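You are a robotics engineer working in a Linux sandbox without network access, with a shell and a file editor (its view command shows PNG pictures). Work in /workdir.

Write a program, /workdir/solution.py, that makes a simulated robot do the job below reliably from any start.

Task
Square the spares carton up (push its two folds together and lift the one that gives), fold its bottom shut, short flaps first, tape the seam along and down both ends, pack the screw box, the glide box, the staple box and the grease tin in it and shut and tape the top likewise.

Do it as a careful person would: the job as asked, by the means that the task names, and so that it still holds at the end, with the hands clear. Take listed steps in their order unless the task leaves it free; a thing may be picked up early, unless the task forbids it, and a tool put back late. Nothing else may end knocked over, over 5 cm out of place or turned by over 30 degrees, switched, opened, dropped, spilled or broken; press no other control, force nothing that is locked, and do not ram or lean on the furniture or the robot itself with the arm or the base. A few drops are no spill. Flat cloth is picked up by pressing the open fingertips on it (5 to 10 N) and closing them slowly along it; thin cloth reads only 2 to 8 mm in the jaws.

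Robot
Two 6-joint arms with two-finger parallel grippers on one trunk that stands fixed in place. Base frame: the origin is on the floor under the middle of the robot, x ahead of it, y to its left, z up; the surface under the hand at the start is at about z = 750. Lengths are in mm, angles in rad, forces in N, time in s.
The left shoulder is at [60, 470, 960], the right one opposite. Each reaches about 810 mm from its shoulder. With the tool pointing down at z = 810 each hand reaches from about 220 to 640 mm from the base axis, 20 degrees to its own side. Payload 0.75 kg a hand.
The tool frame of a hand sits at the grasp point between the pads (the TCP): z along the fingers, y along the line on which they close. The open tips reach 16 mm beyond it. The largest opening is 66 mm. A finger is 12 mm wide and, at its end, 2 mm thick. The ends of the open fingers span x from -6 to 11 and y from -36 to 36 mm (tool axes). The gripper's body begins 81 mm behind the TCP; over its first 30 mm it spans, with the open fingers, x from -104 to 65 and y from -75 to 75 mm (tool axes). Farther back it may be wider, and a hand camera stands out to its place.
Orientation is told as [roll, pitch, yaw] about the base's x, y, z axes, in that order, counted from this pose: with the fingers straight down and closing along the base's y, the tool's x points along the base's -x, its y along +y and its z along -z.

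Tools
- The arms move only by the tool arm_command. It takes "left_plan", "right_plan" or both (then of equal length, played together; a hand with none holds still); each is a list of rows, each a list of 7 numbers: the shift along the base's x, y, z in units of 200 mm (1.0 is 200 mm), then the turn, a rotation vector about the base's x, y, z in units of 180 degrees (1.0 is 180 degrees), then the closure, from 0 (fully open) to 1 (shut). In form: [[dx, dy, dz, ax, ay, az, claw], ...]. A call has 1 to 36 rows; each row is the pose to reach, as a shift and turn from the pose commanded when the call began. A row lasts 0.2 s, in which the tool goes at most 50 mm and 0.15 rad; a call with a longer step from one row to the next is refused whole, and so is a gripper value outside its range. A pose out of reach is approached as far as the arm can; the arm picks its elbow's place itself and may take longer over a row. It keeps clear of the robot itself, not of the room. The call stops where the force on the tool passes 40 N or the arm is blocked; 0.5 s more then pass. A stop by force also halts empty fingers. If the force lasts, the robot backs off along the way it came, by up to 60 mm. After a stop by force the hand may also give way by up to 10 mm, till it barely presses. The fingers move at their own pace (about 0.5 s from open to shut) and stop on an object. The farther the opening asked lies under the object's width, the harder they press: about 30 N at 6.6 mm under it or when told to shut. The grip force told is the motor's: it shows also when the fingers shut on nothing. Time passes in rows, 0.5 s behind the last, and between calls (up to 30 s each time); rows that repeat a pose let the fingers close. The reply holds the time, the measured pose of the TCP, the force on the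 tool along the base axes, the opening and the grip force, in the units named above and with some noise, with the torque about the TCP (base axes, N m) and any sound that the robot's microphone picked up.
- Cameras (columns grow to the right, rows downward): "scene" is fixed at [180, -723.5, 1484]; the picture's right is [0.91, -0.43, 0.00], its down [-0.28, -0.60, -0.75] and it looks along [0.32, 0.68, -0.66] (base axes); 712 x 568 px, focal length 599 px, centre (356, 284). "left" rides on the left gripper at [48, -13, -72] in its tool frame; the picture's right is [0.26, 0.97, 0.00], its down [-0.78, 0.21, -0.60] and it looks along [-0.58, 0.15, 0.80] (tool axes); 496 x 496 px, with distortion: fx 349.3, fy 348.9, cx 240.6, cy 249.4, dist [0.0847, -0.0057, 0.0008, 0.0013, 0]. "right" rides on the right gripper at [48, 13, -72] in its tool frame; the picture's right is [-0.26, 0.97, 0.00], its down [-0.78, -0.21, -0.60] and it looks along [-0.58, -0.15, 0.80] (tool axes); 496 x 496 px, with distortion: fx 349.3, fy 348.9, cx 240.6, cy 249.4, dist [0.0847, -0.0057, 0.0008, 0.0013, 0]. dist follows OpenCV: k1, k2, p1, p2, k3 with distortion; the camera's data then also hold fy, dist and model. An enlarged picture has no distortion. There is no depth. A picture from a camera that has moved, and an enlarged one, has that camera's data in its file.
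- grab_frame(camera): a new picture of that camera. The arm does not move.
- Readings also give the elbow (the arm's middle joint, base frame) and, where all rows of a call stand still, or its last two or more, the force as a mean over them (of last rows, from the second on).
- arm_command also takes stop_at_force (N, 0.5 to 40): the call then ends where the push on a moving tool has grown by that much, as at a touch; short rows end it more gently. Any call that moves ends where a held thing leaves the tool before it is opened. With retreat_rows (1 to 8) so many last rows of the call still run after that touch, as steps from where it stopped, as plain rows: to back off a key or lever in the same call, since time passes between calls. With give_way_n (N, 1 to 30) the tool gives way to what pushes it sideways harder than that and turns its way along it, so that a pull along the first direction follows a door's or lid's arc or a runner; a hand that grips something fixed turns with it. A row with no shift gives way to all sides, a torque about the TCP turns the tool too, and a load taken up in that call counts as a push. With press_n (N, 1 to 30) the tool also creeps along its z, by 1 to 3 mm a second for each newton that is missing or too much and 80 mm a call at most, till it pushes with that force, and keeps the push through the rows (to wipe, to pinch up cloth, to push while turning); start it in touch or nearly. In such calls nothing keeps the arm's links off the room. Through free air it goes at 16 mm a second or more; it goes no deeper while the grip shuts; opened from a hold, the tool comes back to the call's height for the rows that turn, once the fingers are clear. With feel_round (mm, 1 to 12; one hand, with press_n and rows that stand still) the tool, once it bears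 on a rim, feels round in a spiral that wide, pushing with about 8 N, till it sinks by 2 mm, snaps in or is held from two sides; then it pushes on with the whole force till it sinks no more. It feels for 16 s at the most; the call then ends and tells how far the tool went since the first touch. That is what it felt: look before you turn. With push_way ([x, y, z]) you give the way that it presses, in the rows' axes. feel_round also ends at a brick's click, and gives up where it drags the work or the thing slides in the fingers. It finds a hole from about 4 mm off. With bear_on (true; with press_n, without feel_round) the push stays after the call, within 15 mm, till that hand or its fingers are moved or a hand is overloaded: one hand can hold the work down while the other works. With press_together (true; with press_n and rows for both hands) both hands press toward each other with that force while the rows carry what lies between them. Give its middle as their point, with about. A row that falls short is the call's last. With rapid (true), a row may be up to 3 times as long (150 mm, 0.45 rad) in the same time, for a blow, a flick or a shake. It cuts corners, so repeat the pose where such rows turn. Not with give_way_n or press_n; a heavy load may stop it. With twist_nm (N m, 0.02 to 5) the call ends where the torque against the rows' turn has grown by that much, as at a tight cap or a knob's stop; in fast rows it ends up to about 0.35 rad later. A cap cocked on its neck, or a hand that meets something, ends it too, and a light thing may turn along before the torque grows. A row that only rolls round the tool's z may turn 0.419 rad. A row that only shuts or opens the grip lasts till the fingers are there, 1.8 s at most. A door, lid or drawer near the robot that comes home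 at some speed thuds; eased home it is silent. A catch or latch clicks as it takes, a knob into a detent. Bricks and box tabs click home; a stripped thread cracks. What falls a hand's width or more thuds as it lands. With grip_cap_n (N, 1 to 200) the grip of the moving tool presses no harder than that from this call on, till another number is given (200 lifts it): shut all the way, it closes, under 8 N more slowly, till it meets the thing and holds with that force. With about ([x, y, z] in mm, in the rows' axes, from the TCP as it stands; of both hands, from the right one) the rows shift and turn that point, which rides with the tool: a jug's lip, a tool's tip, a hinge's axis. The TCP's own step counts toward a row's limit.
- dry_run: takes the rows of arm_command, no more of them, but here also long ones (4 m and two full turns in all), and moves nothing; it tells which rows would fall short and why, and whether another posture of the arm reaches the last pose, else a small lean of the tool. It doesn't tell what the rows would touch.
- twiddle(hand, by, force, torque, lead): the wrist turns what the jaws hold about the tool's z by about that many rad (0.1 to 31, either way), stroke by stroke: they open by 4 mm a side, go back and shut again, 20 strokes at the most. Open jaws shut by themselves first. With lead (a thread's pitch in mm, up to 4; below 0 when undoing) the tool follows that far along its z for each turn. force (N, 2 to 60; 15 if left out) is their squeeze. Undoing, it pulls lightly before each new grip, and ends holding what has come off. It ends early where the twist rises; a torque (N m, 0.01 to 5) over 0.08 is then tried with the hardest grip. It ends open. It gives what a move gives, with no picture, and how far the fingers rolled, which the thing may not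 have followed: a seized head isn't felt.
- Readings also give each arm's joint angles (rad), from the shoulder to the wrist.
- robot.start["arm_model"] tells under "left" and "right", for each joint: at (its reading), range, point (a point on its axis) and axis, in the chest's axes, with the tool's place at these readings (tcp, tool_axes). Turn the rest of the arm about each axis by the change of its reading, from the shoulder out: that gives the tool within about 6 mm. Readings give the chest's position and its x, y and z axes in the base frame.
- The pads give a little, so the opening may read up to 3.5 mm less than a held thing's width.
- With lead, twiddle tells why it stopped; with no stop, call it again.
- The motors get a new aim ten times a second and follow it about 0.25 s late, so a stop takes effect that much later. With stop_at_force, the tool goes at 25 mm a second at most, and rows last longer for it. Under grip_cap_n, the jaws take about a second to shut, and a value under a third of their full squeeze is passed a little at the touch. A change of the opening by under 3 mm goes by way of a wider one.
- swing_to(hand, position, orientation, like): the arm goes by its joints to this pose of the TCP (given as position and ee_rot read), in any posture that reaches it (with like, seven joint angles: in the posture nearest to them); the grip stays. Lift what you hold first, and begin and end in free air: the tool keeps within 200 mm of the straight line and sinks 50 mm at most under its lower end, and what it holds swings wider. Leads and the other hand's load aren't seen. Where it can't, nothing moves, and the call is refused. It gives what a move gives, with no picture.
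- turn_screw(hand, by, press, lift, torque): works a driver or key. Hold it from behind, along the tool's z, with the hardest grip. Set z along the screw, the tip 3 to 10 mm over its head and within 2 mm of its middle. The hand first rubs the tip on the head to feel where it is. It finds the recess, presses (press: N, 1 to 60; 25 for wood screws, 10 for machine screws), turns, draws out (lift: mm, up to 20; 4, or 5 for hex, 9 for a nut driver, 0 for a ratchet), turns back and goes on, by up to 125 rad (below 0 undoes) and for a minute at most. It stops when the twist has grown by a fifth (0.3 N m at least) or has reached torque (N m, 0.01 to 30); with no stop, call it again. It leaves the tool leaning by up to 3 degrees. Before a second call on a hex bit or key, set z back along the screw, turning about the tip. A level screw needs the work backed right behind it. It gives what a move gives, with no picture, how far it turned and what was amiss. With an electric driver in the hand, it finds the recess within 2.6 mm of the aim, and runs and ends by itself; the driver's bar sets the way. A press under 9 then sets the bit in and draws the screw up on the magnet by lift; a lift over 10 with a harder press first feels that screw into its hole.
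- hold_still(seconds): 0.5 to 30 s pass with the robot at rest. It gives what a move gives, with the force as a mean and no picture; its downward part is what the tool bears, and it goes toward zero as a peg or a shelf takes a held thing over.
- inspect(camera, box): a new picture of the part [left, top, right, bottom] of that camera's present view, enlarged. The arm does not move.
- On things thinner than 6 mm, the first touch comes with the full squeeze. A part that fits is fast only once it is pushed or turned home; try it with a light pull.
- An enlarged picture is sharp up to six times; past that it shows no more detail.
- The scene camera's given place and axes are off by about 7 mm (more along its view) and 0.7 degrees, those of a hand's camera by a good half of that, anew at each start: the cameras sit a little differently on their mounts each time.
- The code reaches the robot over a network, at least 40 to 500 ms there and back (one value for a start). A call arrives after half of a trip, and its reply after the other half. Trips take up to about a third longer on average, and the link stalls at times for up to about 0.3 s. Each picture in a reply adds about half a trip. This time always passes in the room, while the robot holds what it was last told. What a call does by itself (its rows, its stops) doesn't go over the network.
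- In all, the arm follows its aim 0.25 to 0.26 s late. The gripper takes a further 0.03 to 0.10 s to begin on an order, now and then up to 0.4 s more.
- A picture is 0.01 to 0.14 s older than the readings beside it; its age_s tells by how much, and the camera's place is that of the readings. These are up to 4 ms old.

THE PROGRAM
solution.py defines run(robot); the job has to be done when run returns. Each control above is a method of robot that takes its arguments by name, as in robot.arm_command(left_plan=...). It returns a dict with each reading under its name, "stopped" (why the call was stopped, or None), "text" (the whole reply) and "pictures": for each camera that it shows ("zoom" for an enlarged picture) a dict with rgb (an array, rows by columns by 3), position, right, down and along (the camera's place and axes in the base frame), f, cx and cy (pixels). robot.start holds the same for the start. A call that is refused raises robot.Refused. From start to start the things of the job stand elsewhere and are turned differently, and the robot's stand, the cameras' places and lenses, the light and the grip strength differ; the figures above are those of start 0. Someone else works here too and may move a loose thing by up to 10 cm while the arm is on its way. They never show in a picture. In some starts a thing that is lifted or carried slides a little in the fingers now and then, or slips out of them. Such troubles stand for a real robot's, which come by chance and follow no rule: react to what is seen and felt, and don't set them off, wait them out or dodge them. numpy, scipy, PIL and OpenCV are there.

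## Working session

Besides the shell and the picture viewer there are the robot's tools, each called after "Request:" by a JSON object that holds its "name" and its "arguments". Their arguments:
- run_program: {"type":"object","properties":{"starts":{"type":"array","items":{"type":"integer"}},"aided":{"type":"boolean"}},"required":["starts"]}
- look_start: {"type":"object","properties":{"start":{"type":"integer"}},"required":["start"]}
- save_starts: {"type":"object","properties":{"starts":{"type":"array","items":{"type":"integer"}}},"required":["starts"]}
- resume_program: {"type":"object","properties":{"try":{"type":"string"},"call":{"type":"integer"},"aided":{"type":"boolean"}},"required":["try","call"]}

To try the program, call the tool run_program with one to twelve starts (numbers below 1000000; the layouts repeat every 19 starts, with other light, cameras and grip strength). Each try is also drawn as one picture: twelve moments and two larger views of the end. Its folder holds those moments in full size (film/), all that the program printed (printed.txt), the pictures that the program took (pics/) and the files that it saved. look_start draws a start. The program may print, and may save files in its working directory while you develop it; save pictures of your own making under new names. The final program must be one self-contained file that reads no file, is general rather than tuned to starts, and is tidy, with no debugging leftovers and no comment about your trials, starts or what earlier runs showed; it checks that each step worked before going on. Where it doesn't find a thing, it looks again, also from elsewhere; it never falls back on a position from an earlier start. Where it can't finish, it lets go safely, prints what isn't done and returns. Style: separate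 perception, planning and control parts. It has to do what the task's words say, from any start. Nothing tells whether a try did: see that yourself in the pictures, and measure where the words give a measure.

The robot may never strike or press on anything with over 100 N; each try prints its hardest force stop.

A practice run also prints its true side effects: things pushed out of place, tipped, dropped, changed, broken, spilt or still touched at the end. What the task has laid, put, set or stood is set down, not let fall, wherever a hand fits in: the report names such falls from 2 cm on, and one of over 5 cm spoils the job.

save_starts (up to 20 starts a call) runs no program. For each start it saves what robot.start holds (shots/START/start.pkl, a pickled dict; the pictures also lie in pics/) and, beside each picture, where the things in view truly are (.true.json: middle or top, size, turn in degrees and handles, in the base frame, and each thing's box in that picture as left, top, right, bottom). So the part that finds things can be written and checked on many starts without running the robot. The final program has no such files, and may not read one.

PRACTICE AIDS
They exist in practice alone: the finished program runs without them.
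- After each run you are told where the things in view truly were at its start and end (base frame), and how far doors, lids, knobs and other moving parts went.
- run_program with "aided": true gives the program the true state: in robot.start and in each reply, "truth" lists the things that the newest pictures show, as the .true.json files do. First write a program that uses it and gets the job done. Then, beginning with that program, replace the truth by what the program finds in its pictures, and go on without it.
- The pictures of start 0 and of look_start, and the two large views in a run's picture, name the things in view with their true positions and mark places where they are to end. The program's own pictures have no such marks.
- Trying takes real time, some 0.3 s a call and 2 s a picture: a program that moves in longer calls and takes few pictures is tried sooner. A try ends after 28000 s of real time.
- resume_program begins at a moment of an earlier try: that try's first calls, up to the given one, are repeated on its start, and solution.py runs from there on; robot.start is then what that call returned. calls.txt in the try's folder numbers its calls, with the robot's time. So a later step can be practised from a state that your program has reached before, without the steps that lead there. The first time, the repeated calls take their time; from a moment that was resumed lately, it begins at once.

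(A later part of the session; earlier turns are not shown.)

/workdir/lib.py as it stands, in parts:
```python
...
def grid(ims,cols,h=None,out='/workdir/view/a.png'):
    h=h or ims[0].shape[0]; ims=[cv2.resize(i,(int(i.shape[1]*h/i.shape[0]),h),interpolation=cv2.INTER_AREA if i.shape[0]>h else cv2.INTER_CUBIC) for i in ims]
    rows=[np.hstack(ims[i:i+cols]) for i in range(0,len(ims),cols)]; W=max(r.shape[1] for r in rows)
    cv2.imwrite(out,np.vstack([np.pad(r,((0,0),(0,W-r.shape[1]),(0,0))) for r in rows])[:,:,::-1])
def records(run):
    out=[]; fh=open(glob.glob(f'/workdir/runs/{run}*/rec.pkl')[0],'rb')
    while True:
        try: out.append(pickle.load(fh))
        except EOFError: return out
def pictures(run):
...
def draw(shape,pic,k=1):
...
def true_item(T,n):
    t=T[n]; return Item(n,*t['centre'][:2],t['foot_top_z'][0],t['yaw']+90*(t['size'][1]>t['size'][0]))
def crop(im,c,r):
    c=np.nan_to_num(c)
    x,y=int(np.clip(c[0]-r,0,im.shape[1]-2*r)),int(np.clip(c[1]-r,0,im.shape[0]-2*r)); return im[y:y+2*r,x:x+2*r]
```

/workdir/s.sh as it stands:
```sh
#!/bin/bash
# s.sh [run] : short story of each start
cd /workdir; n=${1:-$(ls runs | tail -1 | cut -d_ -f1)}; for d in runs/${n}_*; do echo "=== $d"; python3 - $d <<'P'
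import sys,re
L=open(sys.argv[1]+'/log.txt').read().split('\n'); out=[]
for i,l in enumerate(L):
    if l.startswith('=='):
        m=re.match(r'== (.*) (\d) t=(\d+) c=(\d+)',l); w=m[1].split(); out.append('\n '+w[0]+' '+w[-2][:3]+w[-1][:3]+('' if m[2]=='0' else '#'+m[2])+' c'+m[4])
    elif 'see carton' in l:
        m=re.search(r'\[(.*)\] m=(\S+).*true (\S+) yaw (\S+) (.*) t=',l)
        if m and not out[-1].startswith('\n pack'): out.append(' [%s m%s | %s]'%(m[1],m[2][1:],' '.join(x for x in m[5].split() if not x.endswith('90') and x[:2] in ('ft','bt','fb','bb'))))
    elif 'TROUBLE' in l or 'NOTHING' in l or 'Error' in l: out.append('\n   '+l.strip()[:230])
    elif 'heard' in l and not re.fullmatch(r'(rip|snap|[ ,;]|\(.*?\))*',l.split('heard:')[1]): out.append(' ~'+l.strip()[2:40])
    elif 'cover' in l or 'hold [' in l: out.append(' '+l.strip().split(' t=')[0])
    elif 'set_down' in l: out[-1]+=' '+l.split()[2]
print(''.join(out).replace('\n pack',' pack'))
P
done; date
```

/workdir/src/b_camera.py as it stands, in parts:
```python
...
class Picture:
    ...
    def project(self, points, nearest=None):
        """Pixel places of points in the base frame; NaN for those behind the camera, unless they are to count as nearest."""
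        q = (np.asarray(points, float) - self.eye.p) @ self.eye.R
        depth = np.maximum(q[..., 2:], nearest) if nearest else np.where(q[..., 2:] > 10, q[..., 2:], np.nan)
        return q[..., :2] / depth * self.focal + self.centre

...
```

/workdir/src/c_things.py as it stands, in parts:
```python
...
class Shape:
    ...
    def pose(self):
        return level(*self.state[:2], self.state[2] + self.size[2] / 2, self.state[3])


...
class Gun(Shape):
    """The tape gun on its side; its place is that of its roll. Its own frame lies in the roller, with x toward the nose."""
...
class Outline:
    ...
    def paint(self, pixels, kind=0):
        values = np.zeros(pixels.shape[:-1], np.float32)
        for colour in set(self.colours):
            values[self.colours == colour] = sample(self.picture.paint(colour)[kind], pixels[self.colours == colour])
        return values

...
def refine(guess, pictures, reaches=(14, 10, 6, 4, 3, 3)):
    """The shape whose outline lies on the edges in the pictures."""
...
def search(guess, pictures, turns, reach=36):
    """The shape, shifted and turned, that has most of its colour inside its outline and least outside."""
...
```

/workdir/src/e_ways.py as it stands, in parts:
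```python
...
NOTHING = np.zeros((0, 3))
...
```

Request:
{"name": "run_program", "arguments": {"starts": [52,57,59,60,63,66,67,68,71], "aided": true}}

```text
start 52: the program ran to its end; ended at 1129 s after 566 calls; force stops 0; side effects: none; picture: runs/086_start52/film.png
truly, at the start (base frame, mm): spares carton middle [329.0, 0.0, 752.0], turned -90.0 degrees; screw box middle [259.0, 306.0, 771.0], turned 5.0 degrees; spares carton inside top [287.0, 0.0, 828.0], turned -90.0 degrees; glide box middle [342.0, 418.0, 781.0], turned 5.0 degrees; staple box middle [350.0, 316.0, 768.0], turned 5.0 degrees; grease tin middle [250.0, 410.0, 774.0], turned 5.0 degrees; spares carton left wall middle [330.0, 35.0, 758.0], turned to 2.0 degrees (shut 90.0, open 0.0); spares carton left bottom flap middle [247.0, 35.0, 758.0], turned to 0.0 degrees (shut 90.0, open 0.0); spares carton front bottom flap middle [243.0, 0.0, 752.0], turned to 0.0 degrees (shut 90.0, open 0.0); spares carton left top flap middle [412.0, 35.0, 758.0], turned to 0.0 degrees (shut 90.0, open 0.0); spares carton front top flap middle [416.0, 0.0, 752.0], turned to 0.0 degrees (shut 90.0, open 0.0); spares carton back wall middle [329.0, -150.0, 761.0], turned to 178.0 degrees (shut 90.0, open 0.0); spares carton back bottom flap middle [243.0, -150.0, 761.0], turned to 0.0 degrees (shut 90.0, open 0.0); spares carton back top flap middle [416.0, -150.0, 761.0], turned to 0.0 degrees (shut 90.0, open 0.0); picking tray middle [300.0, 362.0, 757.0], turned 5.0 degrees; cross-head screwdriver middle [566.0, 300.0, 764.0], turned -95.0 degrees
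truly, at the end (base frame, mm): spares carton middle [390.0, -95.0, 800.0], turned -54.0 degrees; carton leaflet middle [670.0, -110.0, 963.0], turned -90.0 degrees
truly, parts that move: spares carton left wall turns from 90 (shut) to 0 (open) degrees: 2 at the start, 2 to 135 on the way, 87.4 at the end; spares carton left bottom flap turns from 90 (shut) to 0 (open) degrees: 0 at the start, 0 to 156.9 on the way, 89.7 at the end; spares carton front bottom flap turns from 90 (shut) to 0 (open) degrees: 0 at the start, 0 to 90.3 on the way, 90 at the end; spares carton left top flap turns from 90 (shut) to 0 (open) degrees: 0 at the start, 0 to 92 on the way, 90 at the end; spares carton front top flap turns from 90 (shut) to 0 (open) degrees: 0 at the start, -38.9 to 90.3 on the way, 90.3 at the end; spares carton back wall turns from 90 (shut) to 0 (open) degrees: 178 at the start, 45 to 178 on the way, 92.6 at the end; spares carton back bottom flap turns from 90 (shut) to 0 (open) degrees: 0 at the start, 0 to 90.3 on the way, 90 at the end; spares carton back top flap turns from 90 (shut) to 0 (open) degrees: 0 at the start, -41.5 to 90.3 on the way, 90.1 at the end
The carton is packed, shut and taped.

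start 57: the program ran to its end; ended at 1134 s after 568 calls; force stops 0; side effects: none; picture: runs/086_start57/film.png
truly, at the start (base frame, mm): spares carton middle [442.0, -150.0, 752.0], turned -101.0 degrees; screw box middle [449.0, 157.0, 771.0], turned 64.0 degrees; spares carton inside top [401.0, -142.0, 828.0], turned -101.0 degrees; glide box middle [397.0, 285.0, 781.0], turned 64.0 degrees; staple box middle [488.0, 240.0, 768.0], turned 64.0 degrees; grease tin middle [356.0, 202.0, 774.0], turned 64.0 degrees; spares carton front bottom flap middle [357.0, -133.0, 752.0], turned to 0.0 degrees (shut 90.0, open 0.0); spares carton left bottom flap middle [368.0, -100.0, 758.0], turned to 0.0 degrees (shut 90.0, open 0.0); spares carton left wall middle [449.0, -115.0, 758.0], turned to 2.0 degrees (shut 90.0, open 0.0); spares carton back bottom flap middle [328.0, -281.0, 761.0], turned to 0.0 degrees (shut 90.0, open 0.0); spares carton back wall middle [413.0, -297.0, 761.0], turned to 178.0 degrees (shut 90.0, open 0.0); spares carton right bottom flap middle [326.0, -316.0, 754.0], turned to -0.0 degrees (shut 90.0, open 0.0); spares carton right wall middle [406.0, -332.0, 754.0], turned to 2.0 degrees (shut 90.0, open 0.0); spares carton left top flap middle [530.0, -131.0, 758.0], turned to 0.0 degrees (shut 90.0, open 0.0); spares carton front top flap middle [527.0, -166.0, 752.0], turned to 0.0 degrees (shut 90.0, open 0.0); spares carton back top flap middle [498.0, -314.0, 761.0], turned to 0.0 degrees (shut 90.0, open 0.0)
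truly, at the end (base frame, mm): spares carton middle [444.0, -106.0, 800.0], turned -55.0 degrees; spares carton right top flap middle [423.0, -214.0, 844.0], turned to 90.1 degrees (shut 90.0, open 0.0); spares carton back top flap middle [352.0, -177.0, 848.0], turned to 90.1 degrees (shut 90.0, open 0.0); spares carton front top flap middle [412.0, -128.0, 848.0], turned to 90.3 degrees (shut 90.0, open 0.0)
truly, parts that move: spares carton front bottom flap turns from 90 (shut) to 0 (open) degrees: 0 at the start, 0 to 90.4 on the way, 90 at the end; spares carton left bottom flap turns from 90 (shut) to 0 (open) degrees: 0 at the start, 0 to 160.6 on the way, 89.7 at the end; spares carton left wall turns from 90 (shut) to 0 (open) degrees: 2 at the start, 2 to 135 on the way, 87.5 at the end; spares carton back bottom flap turns from 90 (shut) to 0 (open) degrees: 0 at the start, 0 to 90.4 on the way, 90 at the end; spares carton back wall turns from 90 (shut) to 0 (open) degrees: 178 at the start, 45 to 178 on the way, 92.5 at the end; spares carton right bottom flap turns from 90 (shut) to 0 (open) degrees: -0 at the start, -0 to 158.2 on the way, 89.7 at the end; spares carton right wall turns from 90 (shut) to 0 (open) degrees: 2 at the start, 2 to 93.1 on the way, 87.5 at the end; spares carton left top flap turns from 90 (shut) to 0 (open) degrees: 0 at the start, 0 to 92.1 on the way, 90 at the end
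The carton is packed, shut and taped.

start 59: the program ran to its end; ended at 1055 s after 564 calls; force stops 0; side effects: none; picture: runs/086_start59/film.png
truly, at the start (base frame, mm): screw box middle [327.0, 243.0, 771.0], turned -12.0 degrees; spares carton inside top [298.0, 28.0, 828.0], turned -91.0 degrees; glide box middle [438.0, 325.0, 781.0], turned -12.0 degrees; staple box middle [417.0, 226.0, 768.0], turned -12.0 degrees; grease tin middle [348.0, 344.0, 774.0], turned -12.0 degrees; spares carton left wall middle [341.0, 62.0, 758.0], turned to 2.0 degrees (shut 90.0, open 0.0); spares carton left top flap middle [424.0, 60.0, 758.0], turned to 0.0 degrees (shut 90.0, open 0.0); spares carton front top flap middle [427.0, 25.0, 752.0], turned to 0.0 degrees (shut 90.0, open 0.0); spares carton left bottom flap middle [259.0, 64.0, 758.0], turned to 0.0 degrees (shut 90.0, open 0.0); spares carton front bottom flap middle [254.0, 29.0, 752.0], turned to 0.0 degrees (shut 90.0, open 0.0); spares carton back wall middle [337.0, -123.0, 761.0], turned to 178.0 degrees (shut 90.0, open 0.0); spares carton back top flap middle [424.0, -125.0, 761.0], turned to 0.0 degrees (shut 90.0, open 0.0); spares carton back bottom flap middle [251.0, -121.0, 761.0], turned to 0.0 degrees (shut 90.0, open 0.0); spares carton right top flap middle [419.0, -160.0, 754.0], turned to -0.0 degrees (shut 90.0, open 0.0); spares carton right bottom flap middle [254.0, -157.0, 754.0], turned to -0.0 degrees (shut 90.0, open 0.0); screw middle [586.0, 124.0, 821.0], turned -90.0 degrees
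truly, at the end (base frame, mm): spares carton middle [388.0, -103.0, 800.0], turned -55.0 degrees; spares carton front top flap middle [357.0, -125.0, 848.0], turned to 90.3 degrees (shut 90.0, open 0.0); spares carton back top flap middle [297.0, -175.0, 848.0], turned to 90.1 degrees (shut 90.0, open 0.0)
truly, parts that move: spares carton left wall turns from 90 (shut) to 0 (open) degrees: 2 at the start, 2 to 135 on the way, 87.5 at the end; spares carton left top flap turns from 90 (shut) to 0 (open) degrees: 0 at the start, 0 to 92.1 on the way, 90 at the end; spares carton front top flap turns from 90 (shut) to 0 (open) degrees: 0 at the start, -34.6 to 90.3 on the way, 90.3 at the end; spares carton left bottom flap turns from 90 (shut) to 0 (open) degrees: 0 at the start, 0 to 158.1 on the way, 89.7 at the end; spares carton front bottom flap turns from 90 (shut) to 0 (open) degrees: 0 at the start, 0 to 90.3 on the way, 90 at the end; spares carton back wall turns from 90 (shut) to 0 (open) degrees: 178 at the start, 45 to 178 on the way, 92.5 at the end; spares carton back top flap turns from 90 (shut) to 0 (open) degrees: 0 at the start, -41.3 to 90.3 on the way, 90.1 at the end; spares carton back bottom flap turns from 90 (shut) to 0 (open) degrees: 0 at the start, 0 to 90.3 on the way, 90 at the end
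The carton is packed, shut and taped.

start 60: the program ran to its end; ended at 1214 s after 569 calls; force stops 0; side effects: none; picture: runs/086_start60/film.png
truly, at the start (base frame, mm): spares carton middle [350.0, -94.0, 752.0], turned -89.0 degrees; screw box middle [410.0, 369.0, 771.0], turned -161.0 degrees; spares carton inside top [308.0, -95.0, 828.0], turned -89.0 degrees; glide box middle [358.0, 240.0, 781.0], turned -161.0 degrees; staple box middle [324.0, 336.0, 768.0], turned -161.0 degrees; grease tin middle [445.0, 270.0, 774.0], turned -161.0 degrees; spares carton left wall middle [349.0, -59.0, 758.0], turned to 2.0 degrees (shut 90.0, open 0.0); spares carton left bottom flap middle [267.0, -61.0, 758.0], turned to 0.0 degrees (shut 90.0, open 0.0); spares carton left top flap middle [432.0, -57.0, 758.0], turned to 0.0 degrees (shut 90.0, open 0.0); spares carton front bottom flap middle [264.0, -96.0, 752.0], turned to 0.0 degrees (shut 90.0, open 0.0); spares carton front top flap middle [436.0, -92.0, 752.0], turned to 0.0 degrees (shut 90.0, open 0.0); spares carton back wall middle [354.0, -244.0, 761.0], turned to 178.0 degrees (shut 90.0, open 0.0); picking tray middle [384.0, 304.0, 757.0], turned -161.0 degrees; spares carton back bottom flap middle [268.0, -246.0, 761.0], turned to 0.0 degrees (shut 90.0, open 0.0); spares carton back top flap middle [440.0, -242.0, 761.0], turned to 0.0 degrees (shut 90.0, open 0.0); screw middle [586.0, 24.0, 821.0], turned -90.0 degrees
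truly, at the end (base frame, mm): spares carton middle [389.0, -103.0, 800.0], turned -56.0 degrees; spares carton right top flap middle [367.0, -210.0, 844.0], turned to 90.2 degrees (shut 90.0, open 0.0); spares carton front top flap middle [358.0, -124.0, 848.0], turned to 90.3 degrees (shut 90.0, open 0.0)
truly, parts that move: spares carton left wall turns from 90 (shut) to 0 (open) degrees: 2 at the start, 2 to 135 on the way, 87.5 at the end; spares carton left bottom flap turns from 90 (shut) to 0 (open) degrees: 0 at the start, 0 to 158.7 on the way, 89.7 at the end; spares carton left top flap turns from 90 (shut) to 0 (open) degrees: 0 at the start, 0 to 92.1 on the way, 90 at the end; spares carton front bottom flap turns from 90 (shut) to 0 (open) degrees: 0 at the start, 0 to 90.3 on the way, 90 at the end; spares carton front top flap turns from 90 (shut) to 0 (open) degrees: 0 at the start, -36.4 to 90.3 on the way, 90.3 at the end; spares carton back wall turns from 90 (shut) to 0 (open) degrees: 178 at the start, 45 to 178 on the way, 92.5 at the end; spares carton back bottom flap turns from 90 (shut) to 0 (open) degrees: 0 at the start, 0 to 90.3 on the way, 90 at the end; spares carton back top flap turns from 90 (shut) to 0 (open) degrees: 0 at the start, -40.3 to 90.3 on the way, 90.1 at the end
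The carton is packed, shut and taped.

start 63: the program ran to its end; ended at 1177 s after 565 calls; force stops 0; side effects: none; picture: runs/086_start63/film.png
truly, at the start (base frame, mm): spares carton middle [429.0, -200.0, 752.0], turned -90.0 degrees; screw box middle [475.0, 156.0, 771.0], turned 166.0 degrees; spares carton inside top [387.0, -200.0, 828.0], turned -90.0 degrees; glide box middle [361.0, 78.0, 781.0], turned 166.0 degrees; staple box middle [386.0, 177.0, 768.0], turned 166.0 degrees; grease tin middle [450.0, 55.0, 774.0], turned 166.0 degrees; picking tray middle [418.0, 117.0, 757.0], turned 166.0 degrees; spares carton back bottom flap middle [343.0, -350.0, 761.0], turned to 0.0 degrees (shut 90.0, open 0.0); spares carton back wall middle [429.0, -350.0, 761.0], turned to 178.0 degrees (shut 90.0, open 0.0); spares carton front bottom flap middle [343.0, -200.0, 752.0], turned to 0.0 degrees (shut 90.0, open 0.0); spares carton left bottom flap middle [347.0, -165.0, 758.0], turned to 0.0 degrees (shut 90.0, open 0.0); spares carton left wall middle [429.0, -165.0, 758.0], turned to 2.0 degrees (shut 90.0, open 0.0); spares carton back top flap middle [516.0, -350.0, 761.0], turned to 0.0 degrees (shut 90.0, open 0.0); spares carton front top flap middle [516.0, -200.0, 752.0], turned to 0.0 degrees (shut 90.0, open 0.0); spares carton left top flap middle [512.0, -165.0, 758.0], turned to 0.0 degrees (shut 90.0, open 0.0); cross-head screwdriver middle [666.0, 100.0, 764.0], turned -95.0 degrees
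truly, at the end (base frame, mm): spares carton middle [445.0, -102.0, 800.0], turned -55.0 degrees; spares carton right top flap middle [425.0, -210.0, 844.0], turned to 90.1 degrees (shut 90.0, open 0.0); spares carton back top flap middle [354.0, -174.0, 848.0], turned to 90.0 degrees (shut 90.0, open 0.0); spares carton front top flap middle [413.0, -124.0, 848.0], turned to 90.3 degrees (shut 90.0, open 0.0)
truly, parts that move: spares carton back bottom flap turns from 90 (shut) to 0 (open) degrees: 0 at the start, 0 to 90.3 on the way, 90 at the end; spares carton back wall turns from 90 (shut) to 0 (open) degrees: 178 at the start, 45 to 178 on the way, 92.6 at the end; spares carton front bottom flap turns from 90 (shut) to 0 (open) degrees: 0 at the start, 0 to 90.3 on the way, 90 at the end; spares carton left bottom flap turns from 90 (shut) to 0 (open) degrees: 0 at the start, 0 to 160 on the way, 89.7 at the end; spares carton left wall turns from 90 (shut) to 0 (open) degrees: 2 at the start, 2 to 135 on the way, 87.4 at the end; spares carton back top flap turns from 90 (shut) to 0 (open) degrees: 0 at the start, -42.4 to 90.3 on the way, 90 at the end; spares carton front top flap turns from 90 (shut) to 0 (open) degrees: 0 at the start, -39.6 to 90.3 on the way, 90.3 at the end; spares carton left top flap turns from 90 (shut) to 0 (open) degrees: 0 at the start, 0 to 92.1 on the way, 90 at the end
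The carton is packed, shut and taped.

start 66: the program ran to its end; ended at 1175 s after 574 calls; force stops 0; side effects: none; picture: runs/086_start66/film.png
truly, at the start (base frame, mm): spares carton middle [329.0, 0.0, 752.0], turned -90.0 degrees; screw box middle [355.0, 338.0, 771.0], turned 88.0 degrees; spares carton inside top [287.0, 0.0, 828.0], turned -90.0 degrees; glide box middle [253.0, 434.0, 781.0], turned 88.0 degrees; staple box middle [355.0, 430.0, 768.0], turned 88.0 degrees; grease tin middle [251.0, 342.0, 774.0], turned 88.0 degrees; spares carton left bottom flap middle [247.0, 35.0, 758.0], turned to 0.0 degrees (shut 90.0, open 0.0); spares carton left wall middle [329.0, 35.0, 758.0], turned to 2.0 degrees (shut 90.0, open 0.0); spares carton front bottom flap middle [243.0, 0.0, 752.0], turned to 0.0 degrees (shut 90.0, open 0.0); spares carton left top flap middle [412.0, 35.0, 758.0], turned to 0.0 degrees (shut 90.0, open 0.0); picking tray middle [304.0, 386.0, 757.0], turned 88.0 degrees; spares carton front top flap middle [416.0, 0.0, 752.0], turned to 0.0 degrees (shut 90.0, open 0.0); spares carton back bottom flap middle [243.0, -150.0, 761.0], turned to 0.0 degrees (shut 90.0, open 0.0); spares carton back wall middle [330.0, -150.0, 761.0], turned to 178.0 degrees (shut 90.0, open 0.0); spares carton right bottom flap middle [247.0, -185.0, 754.0], turned to -0.0 degrees (shut 90.0, open 0.0); spares carton back top flap middle [416.0, -150.0, 761.0], turned to 0.0 degrees (shut 90.0, open 0.0)
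truly, at the end (base frame, mm): spares carton middle [380.0, -104.0, 800.0], turned -55.0 degrees; spares carton right top flap middle [360.0, -212.0, 844.0], turned to 90.2 degrees (shut 90.0, open 0.0)
truly, parts that move: spares carton left bottom flap turns from 90 (shut) to 0 (open) degrees: 0 at the start, 0 to 158.6 on the way, 89.7 at the end; spares carton left wall turns from 90 (shut) to 0 (open) degrees: 2 at the start, 2 to 135 on the way, 87.5 at the end; spares carton front bottom flap turns from 90 (shut) to 0 (open) degrees: 0 at the start, 0 to 90.3 on the way, 90 at the end; spares carton left top flap turns from 90 (shut) to 0 (open) degrees: 0 at the start, 0 to 92 on the way, 90 at the end; spares carton front top flap turns from 90 (shut) to 0 (open) degrees: 0 at the start, -43.4 to 90.3 on the way, 90.3 at the end; spares carton back bottom flap turns from 90 (shut) to 0 (open) degrees: 0 at the start, 0 to 90.3 on the way, 90 at the end; spares carton back wall turns from 90 (shut) to 0 (open) degrees: 178 at the start, 45 to 178 on the way, 92.5 at the end; spares carton right bottom flap turns from 90 (shut) to 0 (open) degrees: -0 at the start, -0 to 161.3 on the way, 89.7 at the end
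The carton is packed, shut and taped.

start 67: the program ran to its end; ended at 1195 s after 568 calls; force stops 0; side effects: none; picture: runs/086_start67/film.png
truly, at the start (base frame, mm): spares carton middle [336.0, -64.0, 752.0], turned -93.0 degrees; screw box middle [300.0, 220.0, 771.0], turned 19.0 degrees; spares carton inside top [294.0, -62.0, 828.0], turned -93.0 degrees; glide box middle [353.0, 348.0, 781.0], turned 19.0 degrees; staple box middle [386.0, 252.0, 768.0], turned 19.0 degrees; grease tin middle [266.0, 318.0, 774.0], turned 19.0 degrees; spares carton left bottom flap middle [255.0, -24.0, 758.0], turned to 0.0 degrees (shut 90.0, open 0.0); spares carton left wall middle [338.0, -29.0, 758.0], turned to 2.0 degrees (shut 90.0, open 0.0); spares carton front bottom flap middle [250.0, -59.0, 752.0], turned to 0.0 degrees (shut 90.0, open 0.0); spares carton back bottom flap middle [242.0, -209.0, 761.0], turned to 0.0 degrees (shut 90.0, open 0.0); picking tray middle [326.0, 284.0, 757.0], turned 19.0 degrees; spares carton left top flap middle [420.0, -33.0, 758.0], turned to 0.0 degrees (shut 90.0, open 0.0); spares carton back wall middle [328.0, -213.0, 761.0], turned to 178.0 degrees (shut 90.0, open 0.0); spares carton front top flap middle [422.0, -68.0, 752.0], turned to 0.0 degrees (shut 90.0, open 0.0); spares carton right bottom flap middle [244.0, -244.0, 754.0], turned to -0.0 degrees (shut 90.0, open 0.0); spares carton right wall middle [326.0, -249.0, 754.0], turned to 2.0 degrees (shut 90.0, open 0.0)
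truly, at the end (base frame, mm): spares carton middle [384.0, -99.0, 800.0], turned -54.0 degrees; carton leaflet middle [670.0, -160.0, 963.0], turned -90.0 degrees; spares carton right top flap middle [366.0, -208.0, 844.0], turned to 90.0 degrees (shut 90.0, open 0.0)
truly, parts that move: spares carton left bottom flap turns from 90 (shut) to 0 (open) degrees: 0 at the start, 0 to 157.9 on the way, 89.7 at the end; spares carton left wall turns from 90 (shut) to 0 (open) degrees: 2 at the start, 2 to 135 on the way, 87.5 at the end; spares carton front bottom flap turns from 90 (shut) to 0 (open) degrees: 0 at the start, 0 to 90.3 on the way, 90 at the end; spares carton back bottom flap turns from 90 (shut) to 0 (open) degrees: 0 at the start, 0 to 90.3 on the way, 90 at the end; spares carton left top flap turns from 90 (shut) to 0 (open) degrees: 0 at the start, 0 to 92.1 on the way, 90 at the end; spares carton back wall turns from 90 (shut) to 0 (open) degrees: 178 at the start, 45 to 178 on the way, 92.5 at the end; spares carton front top flap turns from 90 (shut) to 0 (open) degrees: 0 at the start, -39.3 to 90.3 on the way, 90.3 at the end; spares carton right bottom flap turns from 90 (shut) to 0 (open) degrees: -0 at the start, -0 to 158.9 on the way, 89.7 at the end
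The carton is packed, shut and taped.

start 68: the program ran to its end; ended at 1342 s after 589 calls; force stops 0; side effects: none; picture: runs/086_start68/film.png
truly, at the start (base frame, mm): spares carton middle [370.0, -106.0, 752.0], turned -92.0 degrees; screw box middle [384.0, 136.0, 771.0], turned 96.0 degrees; spares carton inside top [328.0, -105.0, 828.0], turned -92.0 degrees; glide box middle [270.0, 216.0, 781.0], turned 96.0 degrees; staple box middle [372.0, 227.0, 768.0], turned 96.0 degrees; grease tin middle [280.0, 125.0, 774.0], turned 96.0 degrees; spares carton left wall middle [371.0, -71.0, 758.0], turned to 2.0 degrees (shut 90.0, open 0.0); spares carton left bottom flap middle [289.0, -69.0, 758.0], turned to 0.0 degrees (shut 90.0, open 0.0); spares carton front bottom flap middle [284.0, -104.0, 752.0], turned to 0.0 degrees (shut 90.0, open 0.0); picking tray middle [327.0, 176.0, 757.0], turned 96.0 degrees; spares carton left top flap middle [454.0, -73.0, 758.0], turned to 0.0 degrees (shut 90.0, open 0.0); spares carton front top flap middle [457.0, -109.0, 752.0], turned to 0.0 degrees (shut 90.0, open 0.0); spares carton back wall middle [366.0, -256.0, 761.0], turned to 178.0 degrees (shut 90.0, open 0.0); spares carton back bottom flap middle [280.0, -253.0, 761.0], turned to 0.0 degrees (shut 90.0, open 0.0); screw middle [536.0, -26.0, 821.0], turned -90.0 degrees; spares carton back top flap middle [452.0, -258.0, 761.0], turned to 0.0 degrees (shut 90.0, open 0.0)
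truly, at the end (base frame, mm): spares carton middle [387.0, -103.0, 800.0], turned -55.0 degrees; carton leaflet middle [670.0, -260.0, 963.0], turned -90.0 degrees; spares carton right top flap middle [368.0, -211.0, 844.0], turned to 90.4 degrees (shut 90.0, open 0.0); spares carton front top flap middle [356.0, -125.0, 848.0], turned to 90.3 degrees (shut 90.0, open 0.0)
truly, parts that move: spares carton left wall turns from 90 (shut) to 0 (open) degrees: 2 at the start, 2 to 135 on the way, 87.4 at the end; spares carton left bottom flap turns from 90 (shut) to 0 (open) degrees: 0 at the start, 0 to 158.7 on the way, 89.7 at the end; spares carton front bottom flap turns from 90 (shut) to 0 (open) degrees: 0 at the start, 0 to 90.3 on the way, 90 at the end; spares carton left top flap turns from 90 (shut) to 0 (open) degrees: 0 at the start, 0 to 92.1 on the way, 90 at the end; spares carton front top flap turns from 90 (shut) to 0 (open) degrees: 0 at the start, -42.3 to 90.3 on the way, 90.3 at the end; spares carton back wall turns from 90 (shut) to 0 (open) degrees: 178 at the start, 45 to 178 on the way, 92.6 at the end; spares carton back bottom flap turns from 90 (shut) to 0 (open) degrees: 0 at the start, 0 to 90.3 on the way, 90 at the end; spares carton back top flap turns from 90 (shut) to 0 (open) degrees: 0 at the start, -39.8 to 90.3 on the way, 90 at the end
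Trouble on try 1 to tape the top: the tape gun is not where it was seen
The carton is packed, shut and taped.

start 71: the program ran to its end; ended at 1287 s after 640 calls; force stops 0; side effects: none; picture: runs/086_start71/film.png
truly, at the start (base frame, mm): spares carton middle [329.0, 0.0, 752.0], turned -90.0 degrees; screw box middle [259.0, 306.0, 771.0], turned 5.0 degrees; spares carton inside top [287.0, 0.0, 828.0], turned -90.0 degrees; glide box middle [342.0, 418.0, 781.0], turned 5.0 degrees; staple box middle [350.0, 316.0, 768.0], turned 5.0 degrees; grease tin middle [250.0, 410.0, 774.0], turned 5.0 degrees; spares carton left wall middle [330.0, 35.0, 758.0], turned to 2.0 degrees (shut 90.0, open 0.0); spares carton left bottom flap middle [247.0, 35.0, 758.0], turned to 0.0 degrees (shut 90.0, open 0.0); spares carton front bottom flap middle [243.0, 0.0, 752.0], turned to 0.0 degrees (shut 90.0, open 0.0); spares carton left top flap middle [412.0, 35.0, 758.0], turned to 0.0 degrees (shut 90.0, open 0.0); spares carton front top flap middle [416.0, 0.0, 752.0], turned to 0.0 degrees (shut 90.0, open 0.0); spares carton back wall middle [329.0, -150.0, 761.0], turned to 178.0 degrees (shut 90.0, open 0.0); spares carton back bottom flap middle [243.0, -150.0, 761.0], turned to 0.0 degrees (shut 90.0, open 0.0); spares carton back top flap middle [416.0, -150.0, 761.0], turned to 0.0 degrees (shut 90.0, open 0.0); screw middle [536.0, 124.0, 821.0], turned -90.0 degrees; picking tray middle [300.0, 362.0, 757.0], turned 5.0 degrees
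truly, at the end (base frame, mm): spares carton middle [388.0, -97.0, 800.0], turned -54.0 degrees; spares carton right top flap middle [370.0, -205.0, 844.0], turned to 90.0 degrees (shut 90.0, open 0.0); carton leaflet middle [670.0, -110.0, 963.0], turned -90.0 degrees; spares carton front top flap middle [357.0, -120.0, 848.0], turned to 90.3 degrees (shut 90.0, open 0.0)
truly, parts that move: spares carton left wall turns from 90 (shut) to 0 (open) degrees: 2 at the start, 2 to 135 on the way, 87.5 at the end; spares carton left bottom flap turns from 90 (shut) to 0 (open) degrees: 0 at the start, 0 to 157.4 on the way, 89.7 at the end; spares carton front bottom flap turns from 90 (shut) to 0 (open) degrees: 0 at the start, 0 to 90.3 on the way, 90 at the end; spares carton left top flap turns from 90 (shut) to 0 (open) degrees: 0 at the start, 0 to 92.1 on the way, 90 at the end; spares carton front top flap turns from 90 (shut) to 0 (open) degrees: 0 at the start, -45.7 to 90.3 on the way, 90.3 at the end; spares carton back wall turns from 90 (shut) to 0 (open) degrees: 178 at the start, 45 to 178 on the way, 92.5 at the end; spares carton back bottom flap turns from 90 (shut) to 0 (open) degrees: 0 at the start, 0 to 90.3 on the way, 90 at the end; spares carton back top flap turns from 90 (shut) to 0 (open) degrees: 0 at the start, -42 to 90.3 on the way, 90.1 at the end
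The carton is packed, shut and taped.
```

```bash
cd /workdir && cp -r src old/src_086; cat > t.sh <<'E'
#!/bin/bash
cd /workdir; ./s.sh $1 | sed 's/\[[-0-9]*,[-0-9]*,7[45][0-9],/[/g' | python3 -c "
import sys,re
for l in sys.stdin:
    l=l.rstrip()
    if re.search('===|TROUBLE|NOTHING|#|~|Error|UTC',l): print(l[:300])
    elif 'pack gl' in l: print('   ',re.sub(r'pack \S+ c\d+','|',l[l.index('pack gl'):]))
    elif 'cover' in l: print('   ',re.search(r'hold \[.*?\] \[.*?\]',l)[0] if 'hold' in l else '',l[l.index('cover'):][:30])
"
E
chmod +x t.sh; ./t.sh
```

```text
=== runs/086_start52
    hold [-202.3, 32.9, -12.3] [0.4, -0.9, 1.5] cover [1.0, 1.0, 1.0]
    | -0.4 -2.6 | -1.6 -2.1 | 1.1 -3.1 | -1.7 -4.7
    hold [-198.4, 33.1, -11.8] [3.8, -1.1, 0.9] cover [1.0, 1.0, 1.0]
=== runs/086_start57
    hold [-202.3, 35.2, -13.3] [5.2, -0.2, 1.4] cover [1.0, 1.0, 1.0]
    | -2.9 -0.3 | -2.8 0.1 | -2.4 -1.4 | -3.3 -1.9
    hold [-202.9, 35.1, -13.0] [-1.0, -0.6, 1.1] cover [1.0, 1.0, 1.0]
=== runs/086_start59
    hold [-203.3, 33.0, -10.9] [-0.3, -0.1, 1.7] cover [1.0, 1.0, 1.0]
    | -0.1 -1.6 | -2.0 -1.4 | -1.3 -0.0 | -1.3 -3.9
    hold [-201.9, 33.1, -12.0] [2.0, 0.3, 1.6] cover [1.0, 1.0, 1.0]
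=== runs/086_start60
    hold [-201.0, 32.9, -10.1] [-1.4, -2.0, 0.4] cover [1.0, 1.0, 1.0]
    | -1.0 -0.4 | 2.7 0.6 | -0.7 -1.7 | -1.4 -4.2
    hold [-200.9, 34.1, -9.1] [-0.7, -2.3, 0.2] cover [1.0, 1.0, 1.0]
=== runs/086_start63
    hold [-201.4, 35.9, -10.9] [1.9, -2.4, 0.7] cover [1.0, 1.0, 1.0]
    | -1.3 -1.2 | -3.8 1.0 | -2.2 -0.9 | -3.2 -1.7
    hold [-203.3, 36.5, -11.3] [-1.0, -1.5, 0.1] cover [1.0, 1.0, 1.0]
=== runs/086_start66
    hold [-200.8, 32.1, -14.1] [2.2, -0.4, 1.1] cover [1.0, 1.0, 1.0]
    | -1.4 -0.8 | -0.1 -2.0 | -1.9 -2.5 | -1.5 -2.3
    hold [-200.9, 34.7, -10.7] [3.9, -2.8, 1.3] cover [1.0, 1.0, 1.0]
=== runs/086_start67
    hold [-201.5, 33.1, -12.1] [2.1, 0.6, 0.1] cover [1.0, 1.0, 1.0]
    | 0.3 -1.0 | -2.1 -1.3 | -1.8 -1.0 | -0.4 -3.9
    hold [-200.6, 34.0, -11.9] [2.5, 0.2, 0.3] cover [1.0, 1.0, 1.0]
=== runs/086_start68
    hold [-199.5, 34.8, -9.0] [-2.4, -2.5, -0.3] cover [1.0, 1.0, 1.0]
    | -0.8 -2.3 | 1.4 -1.8 | 0.2 1.8 | -1.4 -2.2
   TROUBLE Trouble('the tape gun is not where it was seen') t=1121 c=511 @ confirm:1247 < fetch_gun:1669 < tape:1683 < <lambda>:1535 [-54,92,74,88,48,48 m.83 | ftf49 btf50]
 tape thetop#1 c519 hold [-203.2, 35.3, -10.3] [0.6, -0.7, -0.9] [-54,93,73,88,48,48 m.86 | ftf49 btf50] [-54,92,90,90,90,90 m.76 | ] cover [1.0, 1.0, 1.0]
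=== runs/086_start71
   disc NOTHING staple box
   disc NOTHING staple box
   disc NOTHING staple box [-91,2,0,0,0,0 m.90 | ]
 find thethi#1 c37
   disc NOTHING staple box
   disc NOTHING staple box
   disc NOTHING staple box [-91,2,0,0,0,0 m.92 | ]
 find thethi#2 c74 [-91,2,0,0,0,0 m.92 | ]
    hold [-200.1, 33.8, -11.6] [-0.3, -1.6, 1.5] cover [1.0, 1.0, 1.0]
    | -0.1 1.0 | -0.6 0.6 | -0.4 -0.4 | -0.5 -5.5
    hold [-201.9, 34.8, -10.1] [-1.0, -2.0, 1.7] cover [1.0, 1.0, 1.0]
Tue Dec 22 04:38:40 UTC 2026
```

```bash
cd /workdir && grep -E "staple|survey" runs/086_start71/log.txt | head -20 | cut -c1-150; grep -B3 -A6 TROUBLE runs/086_start68/log.txt | cut -c1-170; cat > /tmp/t.py <<'E'
from lib import *
P=pictures('086_start71'); T={}
for p in P[:20]: T.update(p.truth)
it=true_item(T,'staple box'); print(P[0].cal.cast)
Q=P[:19]; f=refine(search(it,Q,it.turns),Q); print(f.state,f.match,f.doubt)
ims=[]
for p in Q:
    c=p.project(f.pose.p)
    if np.all(np.isfinite(c)) and 0<c[0]<496 and 0<c[1]<496:
        ims.append(np.vstack([crop(draw(f,p,2),2*c,110),np.repeat((255*crop(cv2.resize(p.paint('yellow')[0],None,fx=2,fy=2),2*c,110)).astype(np.uint8)[...,None],3,2)]))
P=pictures('086_start68'); Q=[p for p in P if 504<p.call<511 and p.side=='right']
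g=Gun(390,-570,750,0); g=refine(search(g,Q[:1],g.turns),Q[:1]); print(g.state,g.match)
h=refine(g,Q[-1:]); print(h.state,h.match,h.doubt)
ims+= [draw(g,Q[0]),draw(h,Q[-1])]
grid(ims,6,400)
E
./py /tmp/t.py
```

```text
    survey doubt 2.3 t=41 c=26
    disc NOTHING staple box
    disc NOTHING staple box
    disc NOTHING staple box
    survey doubt 2.3 t=145 c=63
    disc NOTHING staple box
    disc NOTHING staple box
    disc NOTHING staple box
    survey doubt 2.7 t=232 c=100
    disc staple box [350,311,754,-86] m=0.57 d=0.7 | true 350,316,768 yaw 95
== pack the staple box 0 t=888 c=422
    see staple box [351,311,754,-86] m=0.50 d=0.7 | true 350,316,768 yaw 95 t=898 c=424
    see staple box [351,311,755,-86] m=0.43 d=0.6 | true 350,316,768 yaw 95 t=901 c=426
    conf staple box [350,312,754,94] m=0.97 d=0.2 | true 350,316,768 yaw 95 t=905 c=428
    see staple box [126,3,833,-90] m=0.60 d=0.7 | true 129,1,847 yaw 91 t=933 c=445
    conf staple box [126,-3,833,-90] m=0.97 d=0.3 | true 129,1,847 yaw 91 t=935 c=447
    conf staple box [284,-97,814,-54] m=0.95 d=0.9 | true 287,-90,826 yaw 127 t=956 c=465
== tape the top 0 t=1097 c=505
    see tape gun [409,-566,750,1] m=0.60 d=0.9 | true 400,-566,781 yaw 1.0 t=1109 c=507
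    see tape gun [409,-566,751,2] m=0.74 d=0.6 | true 400,-566,781 yaw 1.0 t=1113 c=509
   TROUBLE Trouble('the tape gun is not where it was seen') t=1121 c=511 @ confirm:1247 < fetch_gun:1669 < tape:1683 < <lambda>:1535
     t=1121 | l p=249,39,1083 e=-1,0,1 a=0.3 F=3,-7,3 o=65.4 | r p=315,-596,830 e=0,0,-1 a=0.2 F=1,-1,4 o=66.1
    see carton [329,-149,749,-54,92,74,88,48,48] m=0.83 d=0.3 Sc | true 326,-150,800 yaw -55 lw88 lbf90 fbf90 ltf89 ftf49 bbf90 btf50 rtf90 rbf90 t=1144 c=519
== tape the top 1 t=1144 c=519
    see tape gun [410,-566,750,1] m=0.61 d=0.9 | true 400,-566,781 yaw 1.0 t=1156 c=521
    see tape gun [409,-566,751,2] m=0.77 d=0.6 | true 400,-566,781 yaw 1.0 t=1160 c=523
    conf tape gun [407,-565,753,1] m=0.44 d=0.4 | true 400,-566,781 yaw 1.0 t=1167 c=525
{'left': array([1.04, 1.  , 0.97], dtype=float32), 'right': array([1.01, 1.  , 0.99], dtype=float32)}
[350.13 311.58 755.02  94.08] 0.47301206584106625 0.5116662825888841
[ 409.45 -565.84  749.87    1.44] 0.6186440677966102
[ 406.97 -564.97  752.4     1.21] 0.4213807035894955 0.44283505406539675
```

View /workdir/view/a.png

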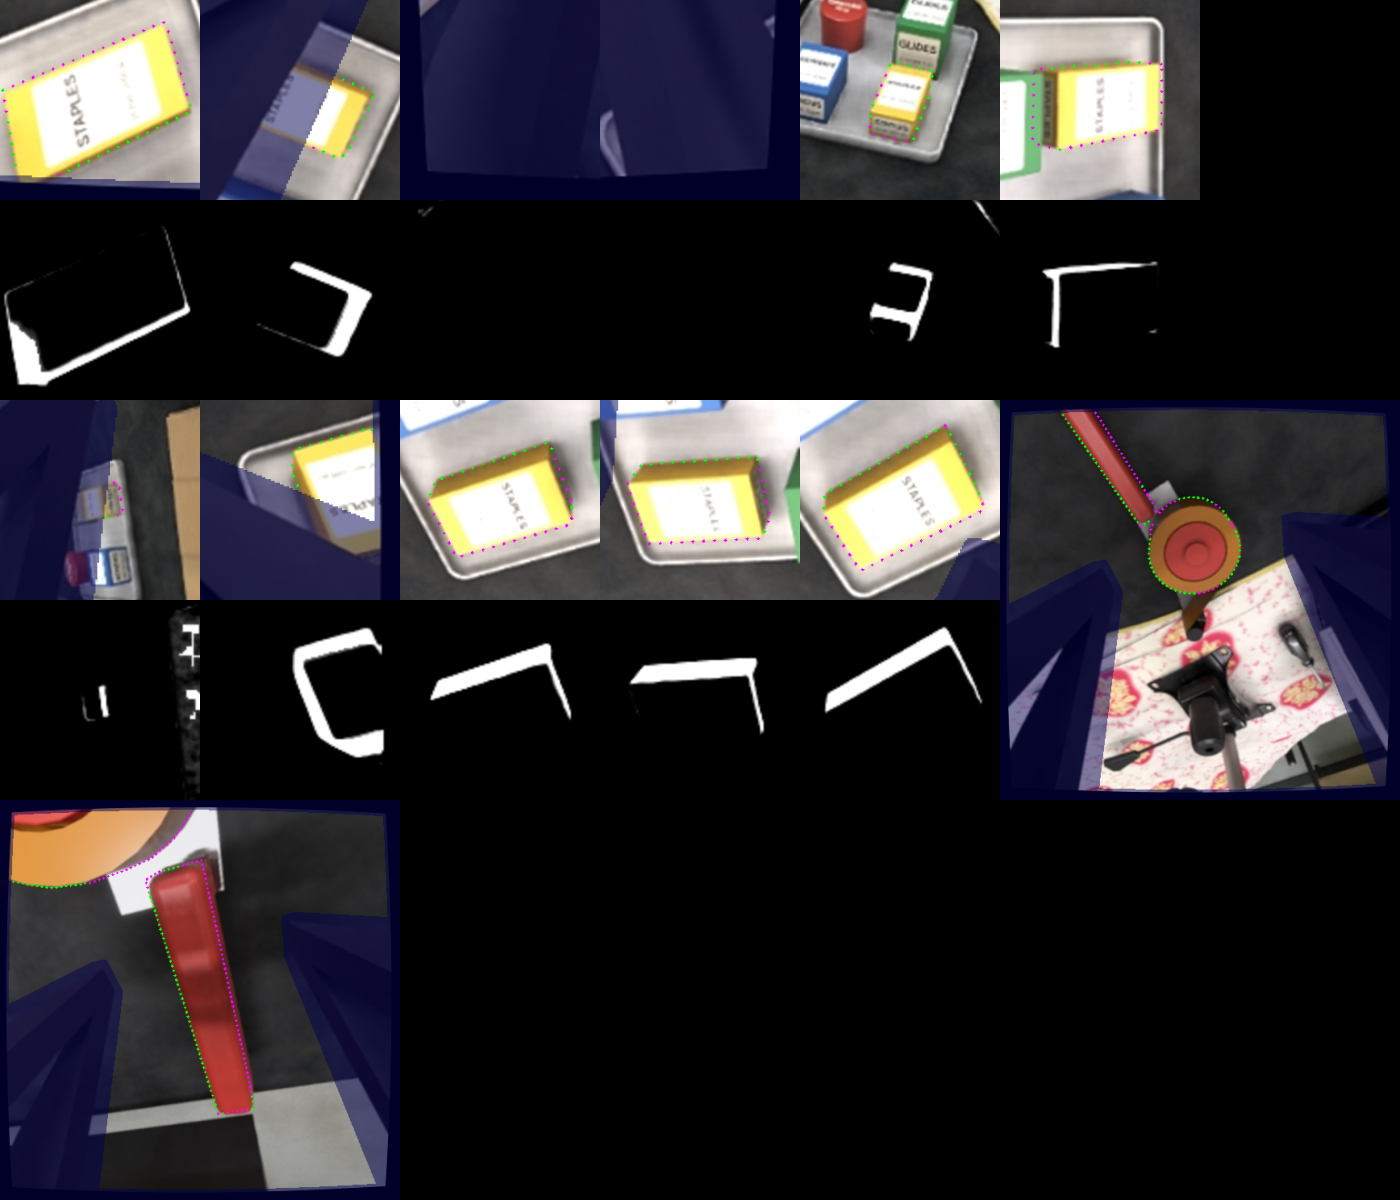

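```bash
cd /workdir && cat > /tmp/t.py <<'E'
from lib import *
for d in sorted(glob.glob('runs/08[56]_*')):
    run=d.split('/')[1]; out=[]
    for i,(name,k,r,sent,err) in enumerate(records(run),1):
        for t in r.get('truth',[]):
            if t['name']=='red tape gun' and t['centre'][2]<790:
                s='%s y%.0f t%.1f h%s'%(','.join('%d'%x for x in t['centre']),t['yaw'],t.get('tilt',0),'%d'%t['handles'][0][2] if t.get('handles') else '')
                if not out or out[-1]!=s: out.append(s)
    print(run[4:],' | '.join(out)[:200])
E
./py /tmp/t.py; grep -h "conf tape gun" runs/08[56]*/log.txt | sed -E 's/.*m=([0-9.]+).*/\1/' | sort -n | tr '\n' ' '
```

```text
start38 460,-580,779 y0 t0.0 h779 | 460,-582,780 y-3 t2.0 h780 | 460,-583,779 y-3 t0.0 h779 | 461,-583,779 y-3 t0.0 h779
start40 409,-430,779 y0 t0.0 h779 | 413,-436,780 y-5 t3.0 h781 | 413,-438,779 y-5 t0.0 h779 | 413,-438,779 y-6 t0.0 h779 | 417,-441,780 y-8 t3.0 h781 | 417,-443,779 y-8 t0.0 h779
start49 360,-580,779 y0 t0.0 h779 | 359,-580,779 y0 t0.0 h779 | 365,-581,781 y-2 t6.0 h783 | 365,-581,781 y-2 t5.0 h782 | 365,-579,781 y-4 t4.0 h782 | 369,-581,784 y-3 t6.0 h788 | 368,-581,781 y-3 t5.0 h782
start50 405,-426,779 y-1 t0.0 h779 | 408,-429,780 y-2 t1.0 h781 | 408,-430,779 y-2 t0.0 h779 | 410,-433,779 y-3 t0.0 h779
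start52 359,-430,779 y0 t0.0 h779 | 365,-437,781 y-7 t3.0 h783 | 365,-438,779 y-7 t0.0 h779
start53 359,-579,779 y1 t0.0 h779 | 359,-579,779 y0 t0.0 h779 | 368,-582,782 y-2 t6.0 h784 | 367,-582,781 y-2 t5.0 h782 | 367,-581,781 y-3 t5.0 h782 | 369,-584,787 y-3 t7.0 h796 | 365,-587,779 y-4 t0.0 h779 |
start54 459,-530,779 y0 t0.0 h779 | 461,-531,780 y-2 t2.0 h780 | 461,-532,779 y-2 t0.0 h779 | 461,-535,781 y-5 t3.0 h782 | 461,-536,779 y-4 t0.0 h779
start55 410,-530,779 y0 t0.0 h779 | 410,-529,779 y0 t0.0 h779 | 414,-537,779 y-5 t0.0 h779 | 414,-536,779 y-5 t0.0 h779 | 417,-540,779 y-8 t1.0 h779 | 417,-541,779 y-8 t0.0 h779
start56 408,-527,779 y0 t0.0 h779 | 409,-529,781 y-2 t3.0 h783 | 408,-531,779 y-2 t0.0 h779 | 408,-530,779 y-3 t0.0 h779 | 409,-531,779 y-2 t0.0 h779
start52 359,-430,779 y0 t0.0 h779 | 366,-437,780 y-7 t2.0 h782 | 365,-438,779 y-7 t0.0 h779 | 366,-439,779 y-6 t0.0 h779 | 369,-443,781 y-10 t3.0 h784 | 369,-445,779 y-10 t0.0 h779
start57 459,-580,779 y0 t0.0 h779 | 460,-582,780 y-2 t1.0 h780 | 460,-582,779 y-2 t0.0 h779 | 459,-582,780 y-3 t1.0 h782 | 459,-582,779 y-3 t0.0 h779
start59 409,-430,779 y0 t0.0 h779 | 413,-438,779 y-5 t0.0 h779 | 415,-442,779 y-7 t1.0 h779 | 415,-443,779 y-7 t0.0 h779
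start60 408,-530,779 y1 t0.0 h779 | 410,-531,780 y0 t2.0 h778 | 411,-529,781 y0 t5.0 h782 | 411,-529,779 y-1 t0.0 h779 | 413,-528,780 y0 t2.0 h777 | 414,-525,781 y0 t5.0 h783
start63 459,-630,779 y0 t0.0 h779 | 460,-629,779 y0 t0.0 h779 | 462,-628,780 y0 t2.0 h778 | 462,-626,781 y0 t5.0 h782
start66 360,-430,779 y0 t0.0 h779 | 359,-430,779 y0 t0.0 h779 | 362,-436,780 y-3 t1.0 h781 | 362,-436,779 y-3 t0.0 h779 | 367,-436,780 y-4 t2.0 h779 | 367,-435,781 y-4 t4.0 h782
start67 360,-480,779 y0 t0.0 h779 | 360,-479,779 y0 t0.0 h779 | 361,-482,780 y-2 t2.0 h781 | 360,-483,779 y-2 t0.0 h779 | 360,-482,779 y-3 t0.0 h779 | 361,-482,781 y-3 t3.0 h783 | 361,-484,779 y-3 t0.0 h779
start68 360,-580,779 y0 t0.0 h779 | 359,-580,779 y0 t0.0 h779 | 363,-579,780 y1 t2.0 h778 | 364,-576,781 y1 t5.0 h783 | 364,-574,781 y0 t5.0 h782 | 366,-573,781 y0 t5.0 h782 | 366,-573,781 y0 t5.0 h783
start71 359,-430,779 y0 t0.0 h779 | 361,-434,779 y-3 t0.0 h779 | 361,-435,779 y-2 t0.0 h779 | 363,-435,779 y-4 t0.0 h779
0.44 0.47 0.49 0.51 0.68 0.68 0.68 0.68 0.69 0.69 0.69 0.70 0.70 0.70 0.70 0.70 0.71 0.71 0.73 0.73 0.74 0.74 0.74 0.75 0.75 0.75 0.75 0.75 0.75 0.76 0.76 0.76 0.77 0.77 0.78 0.78 
```

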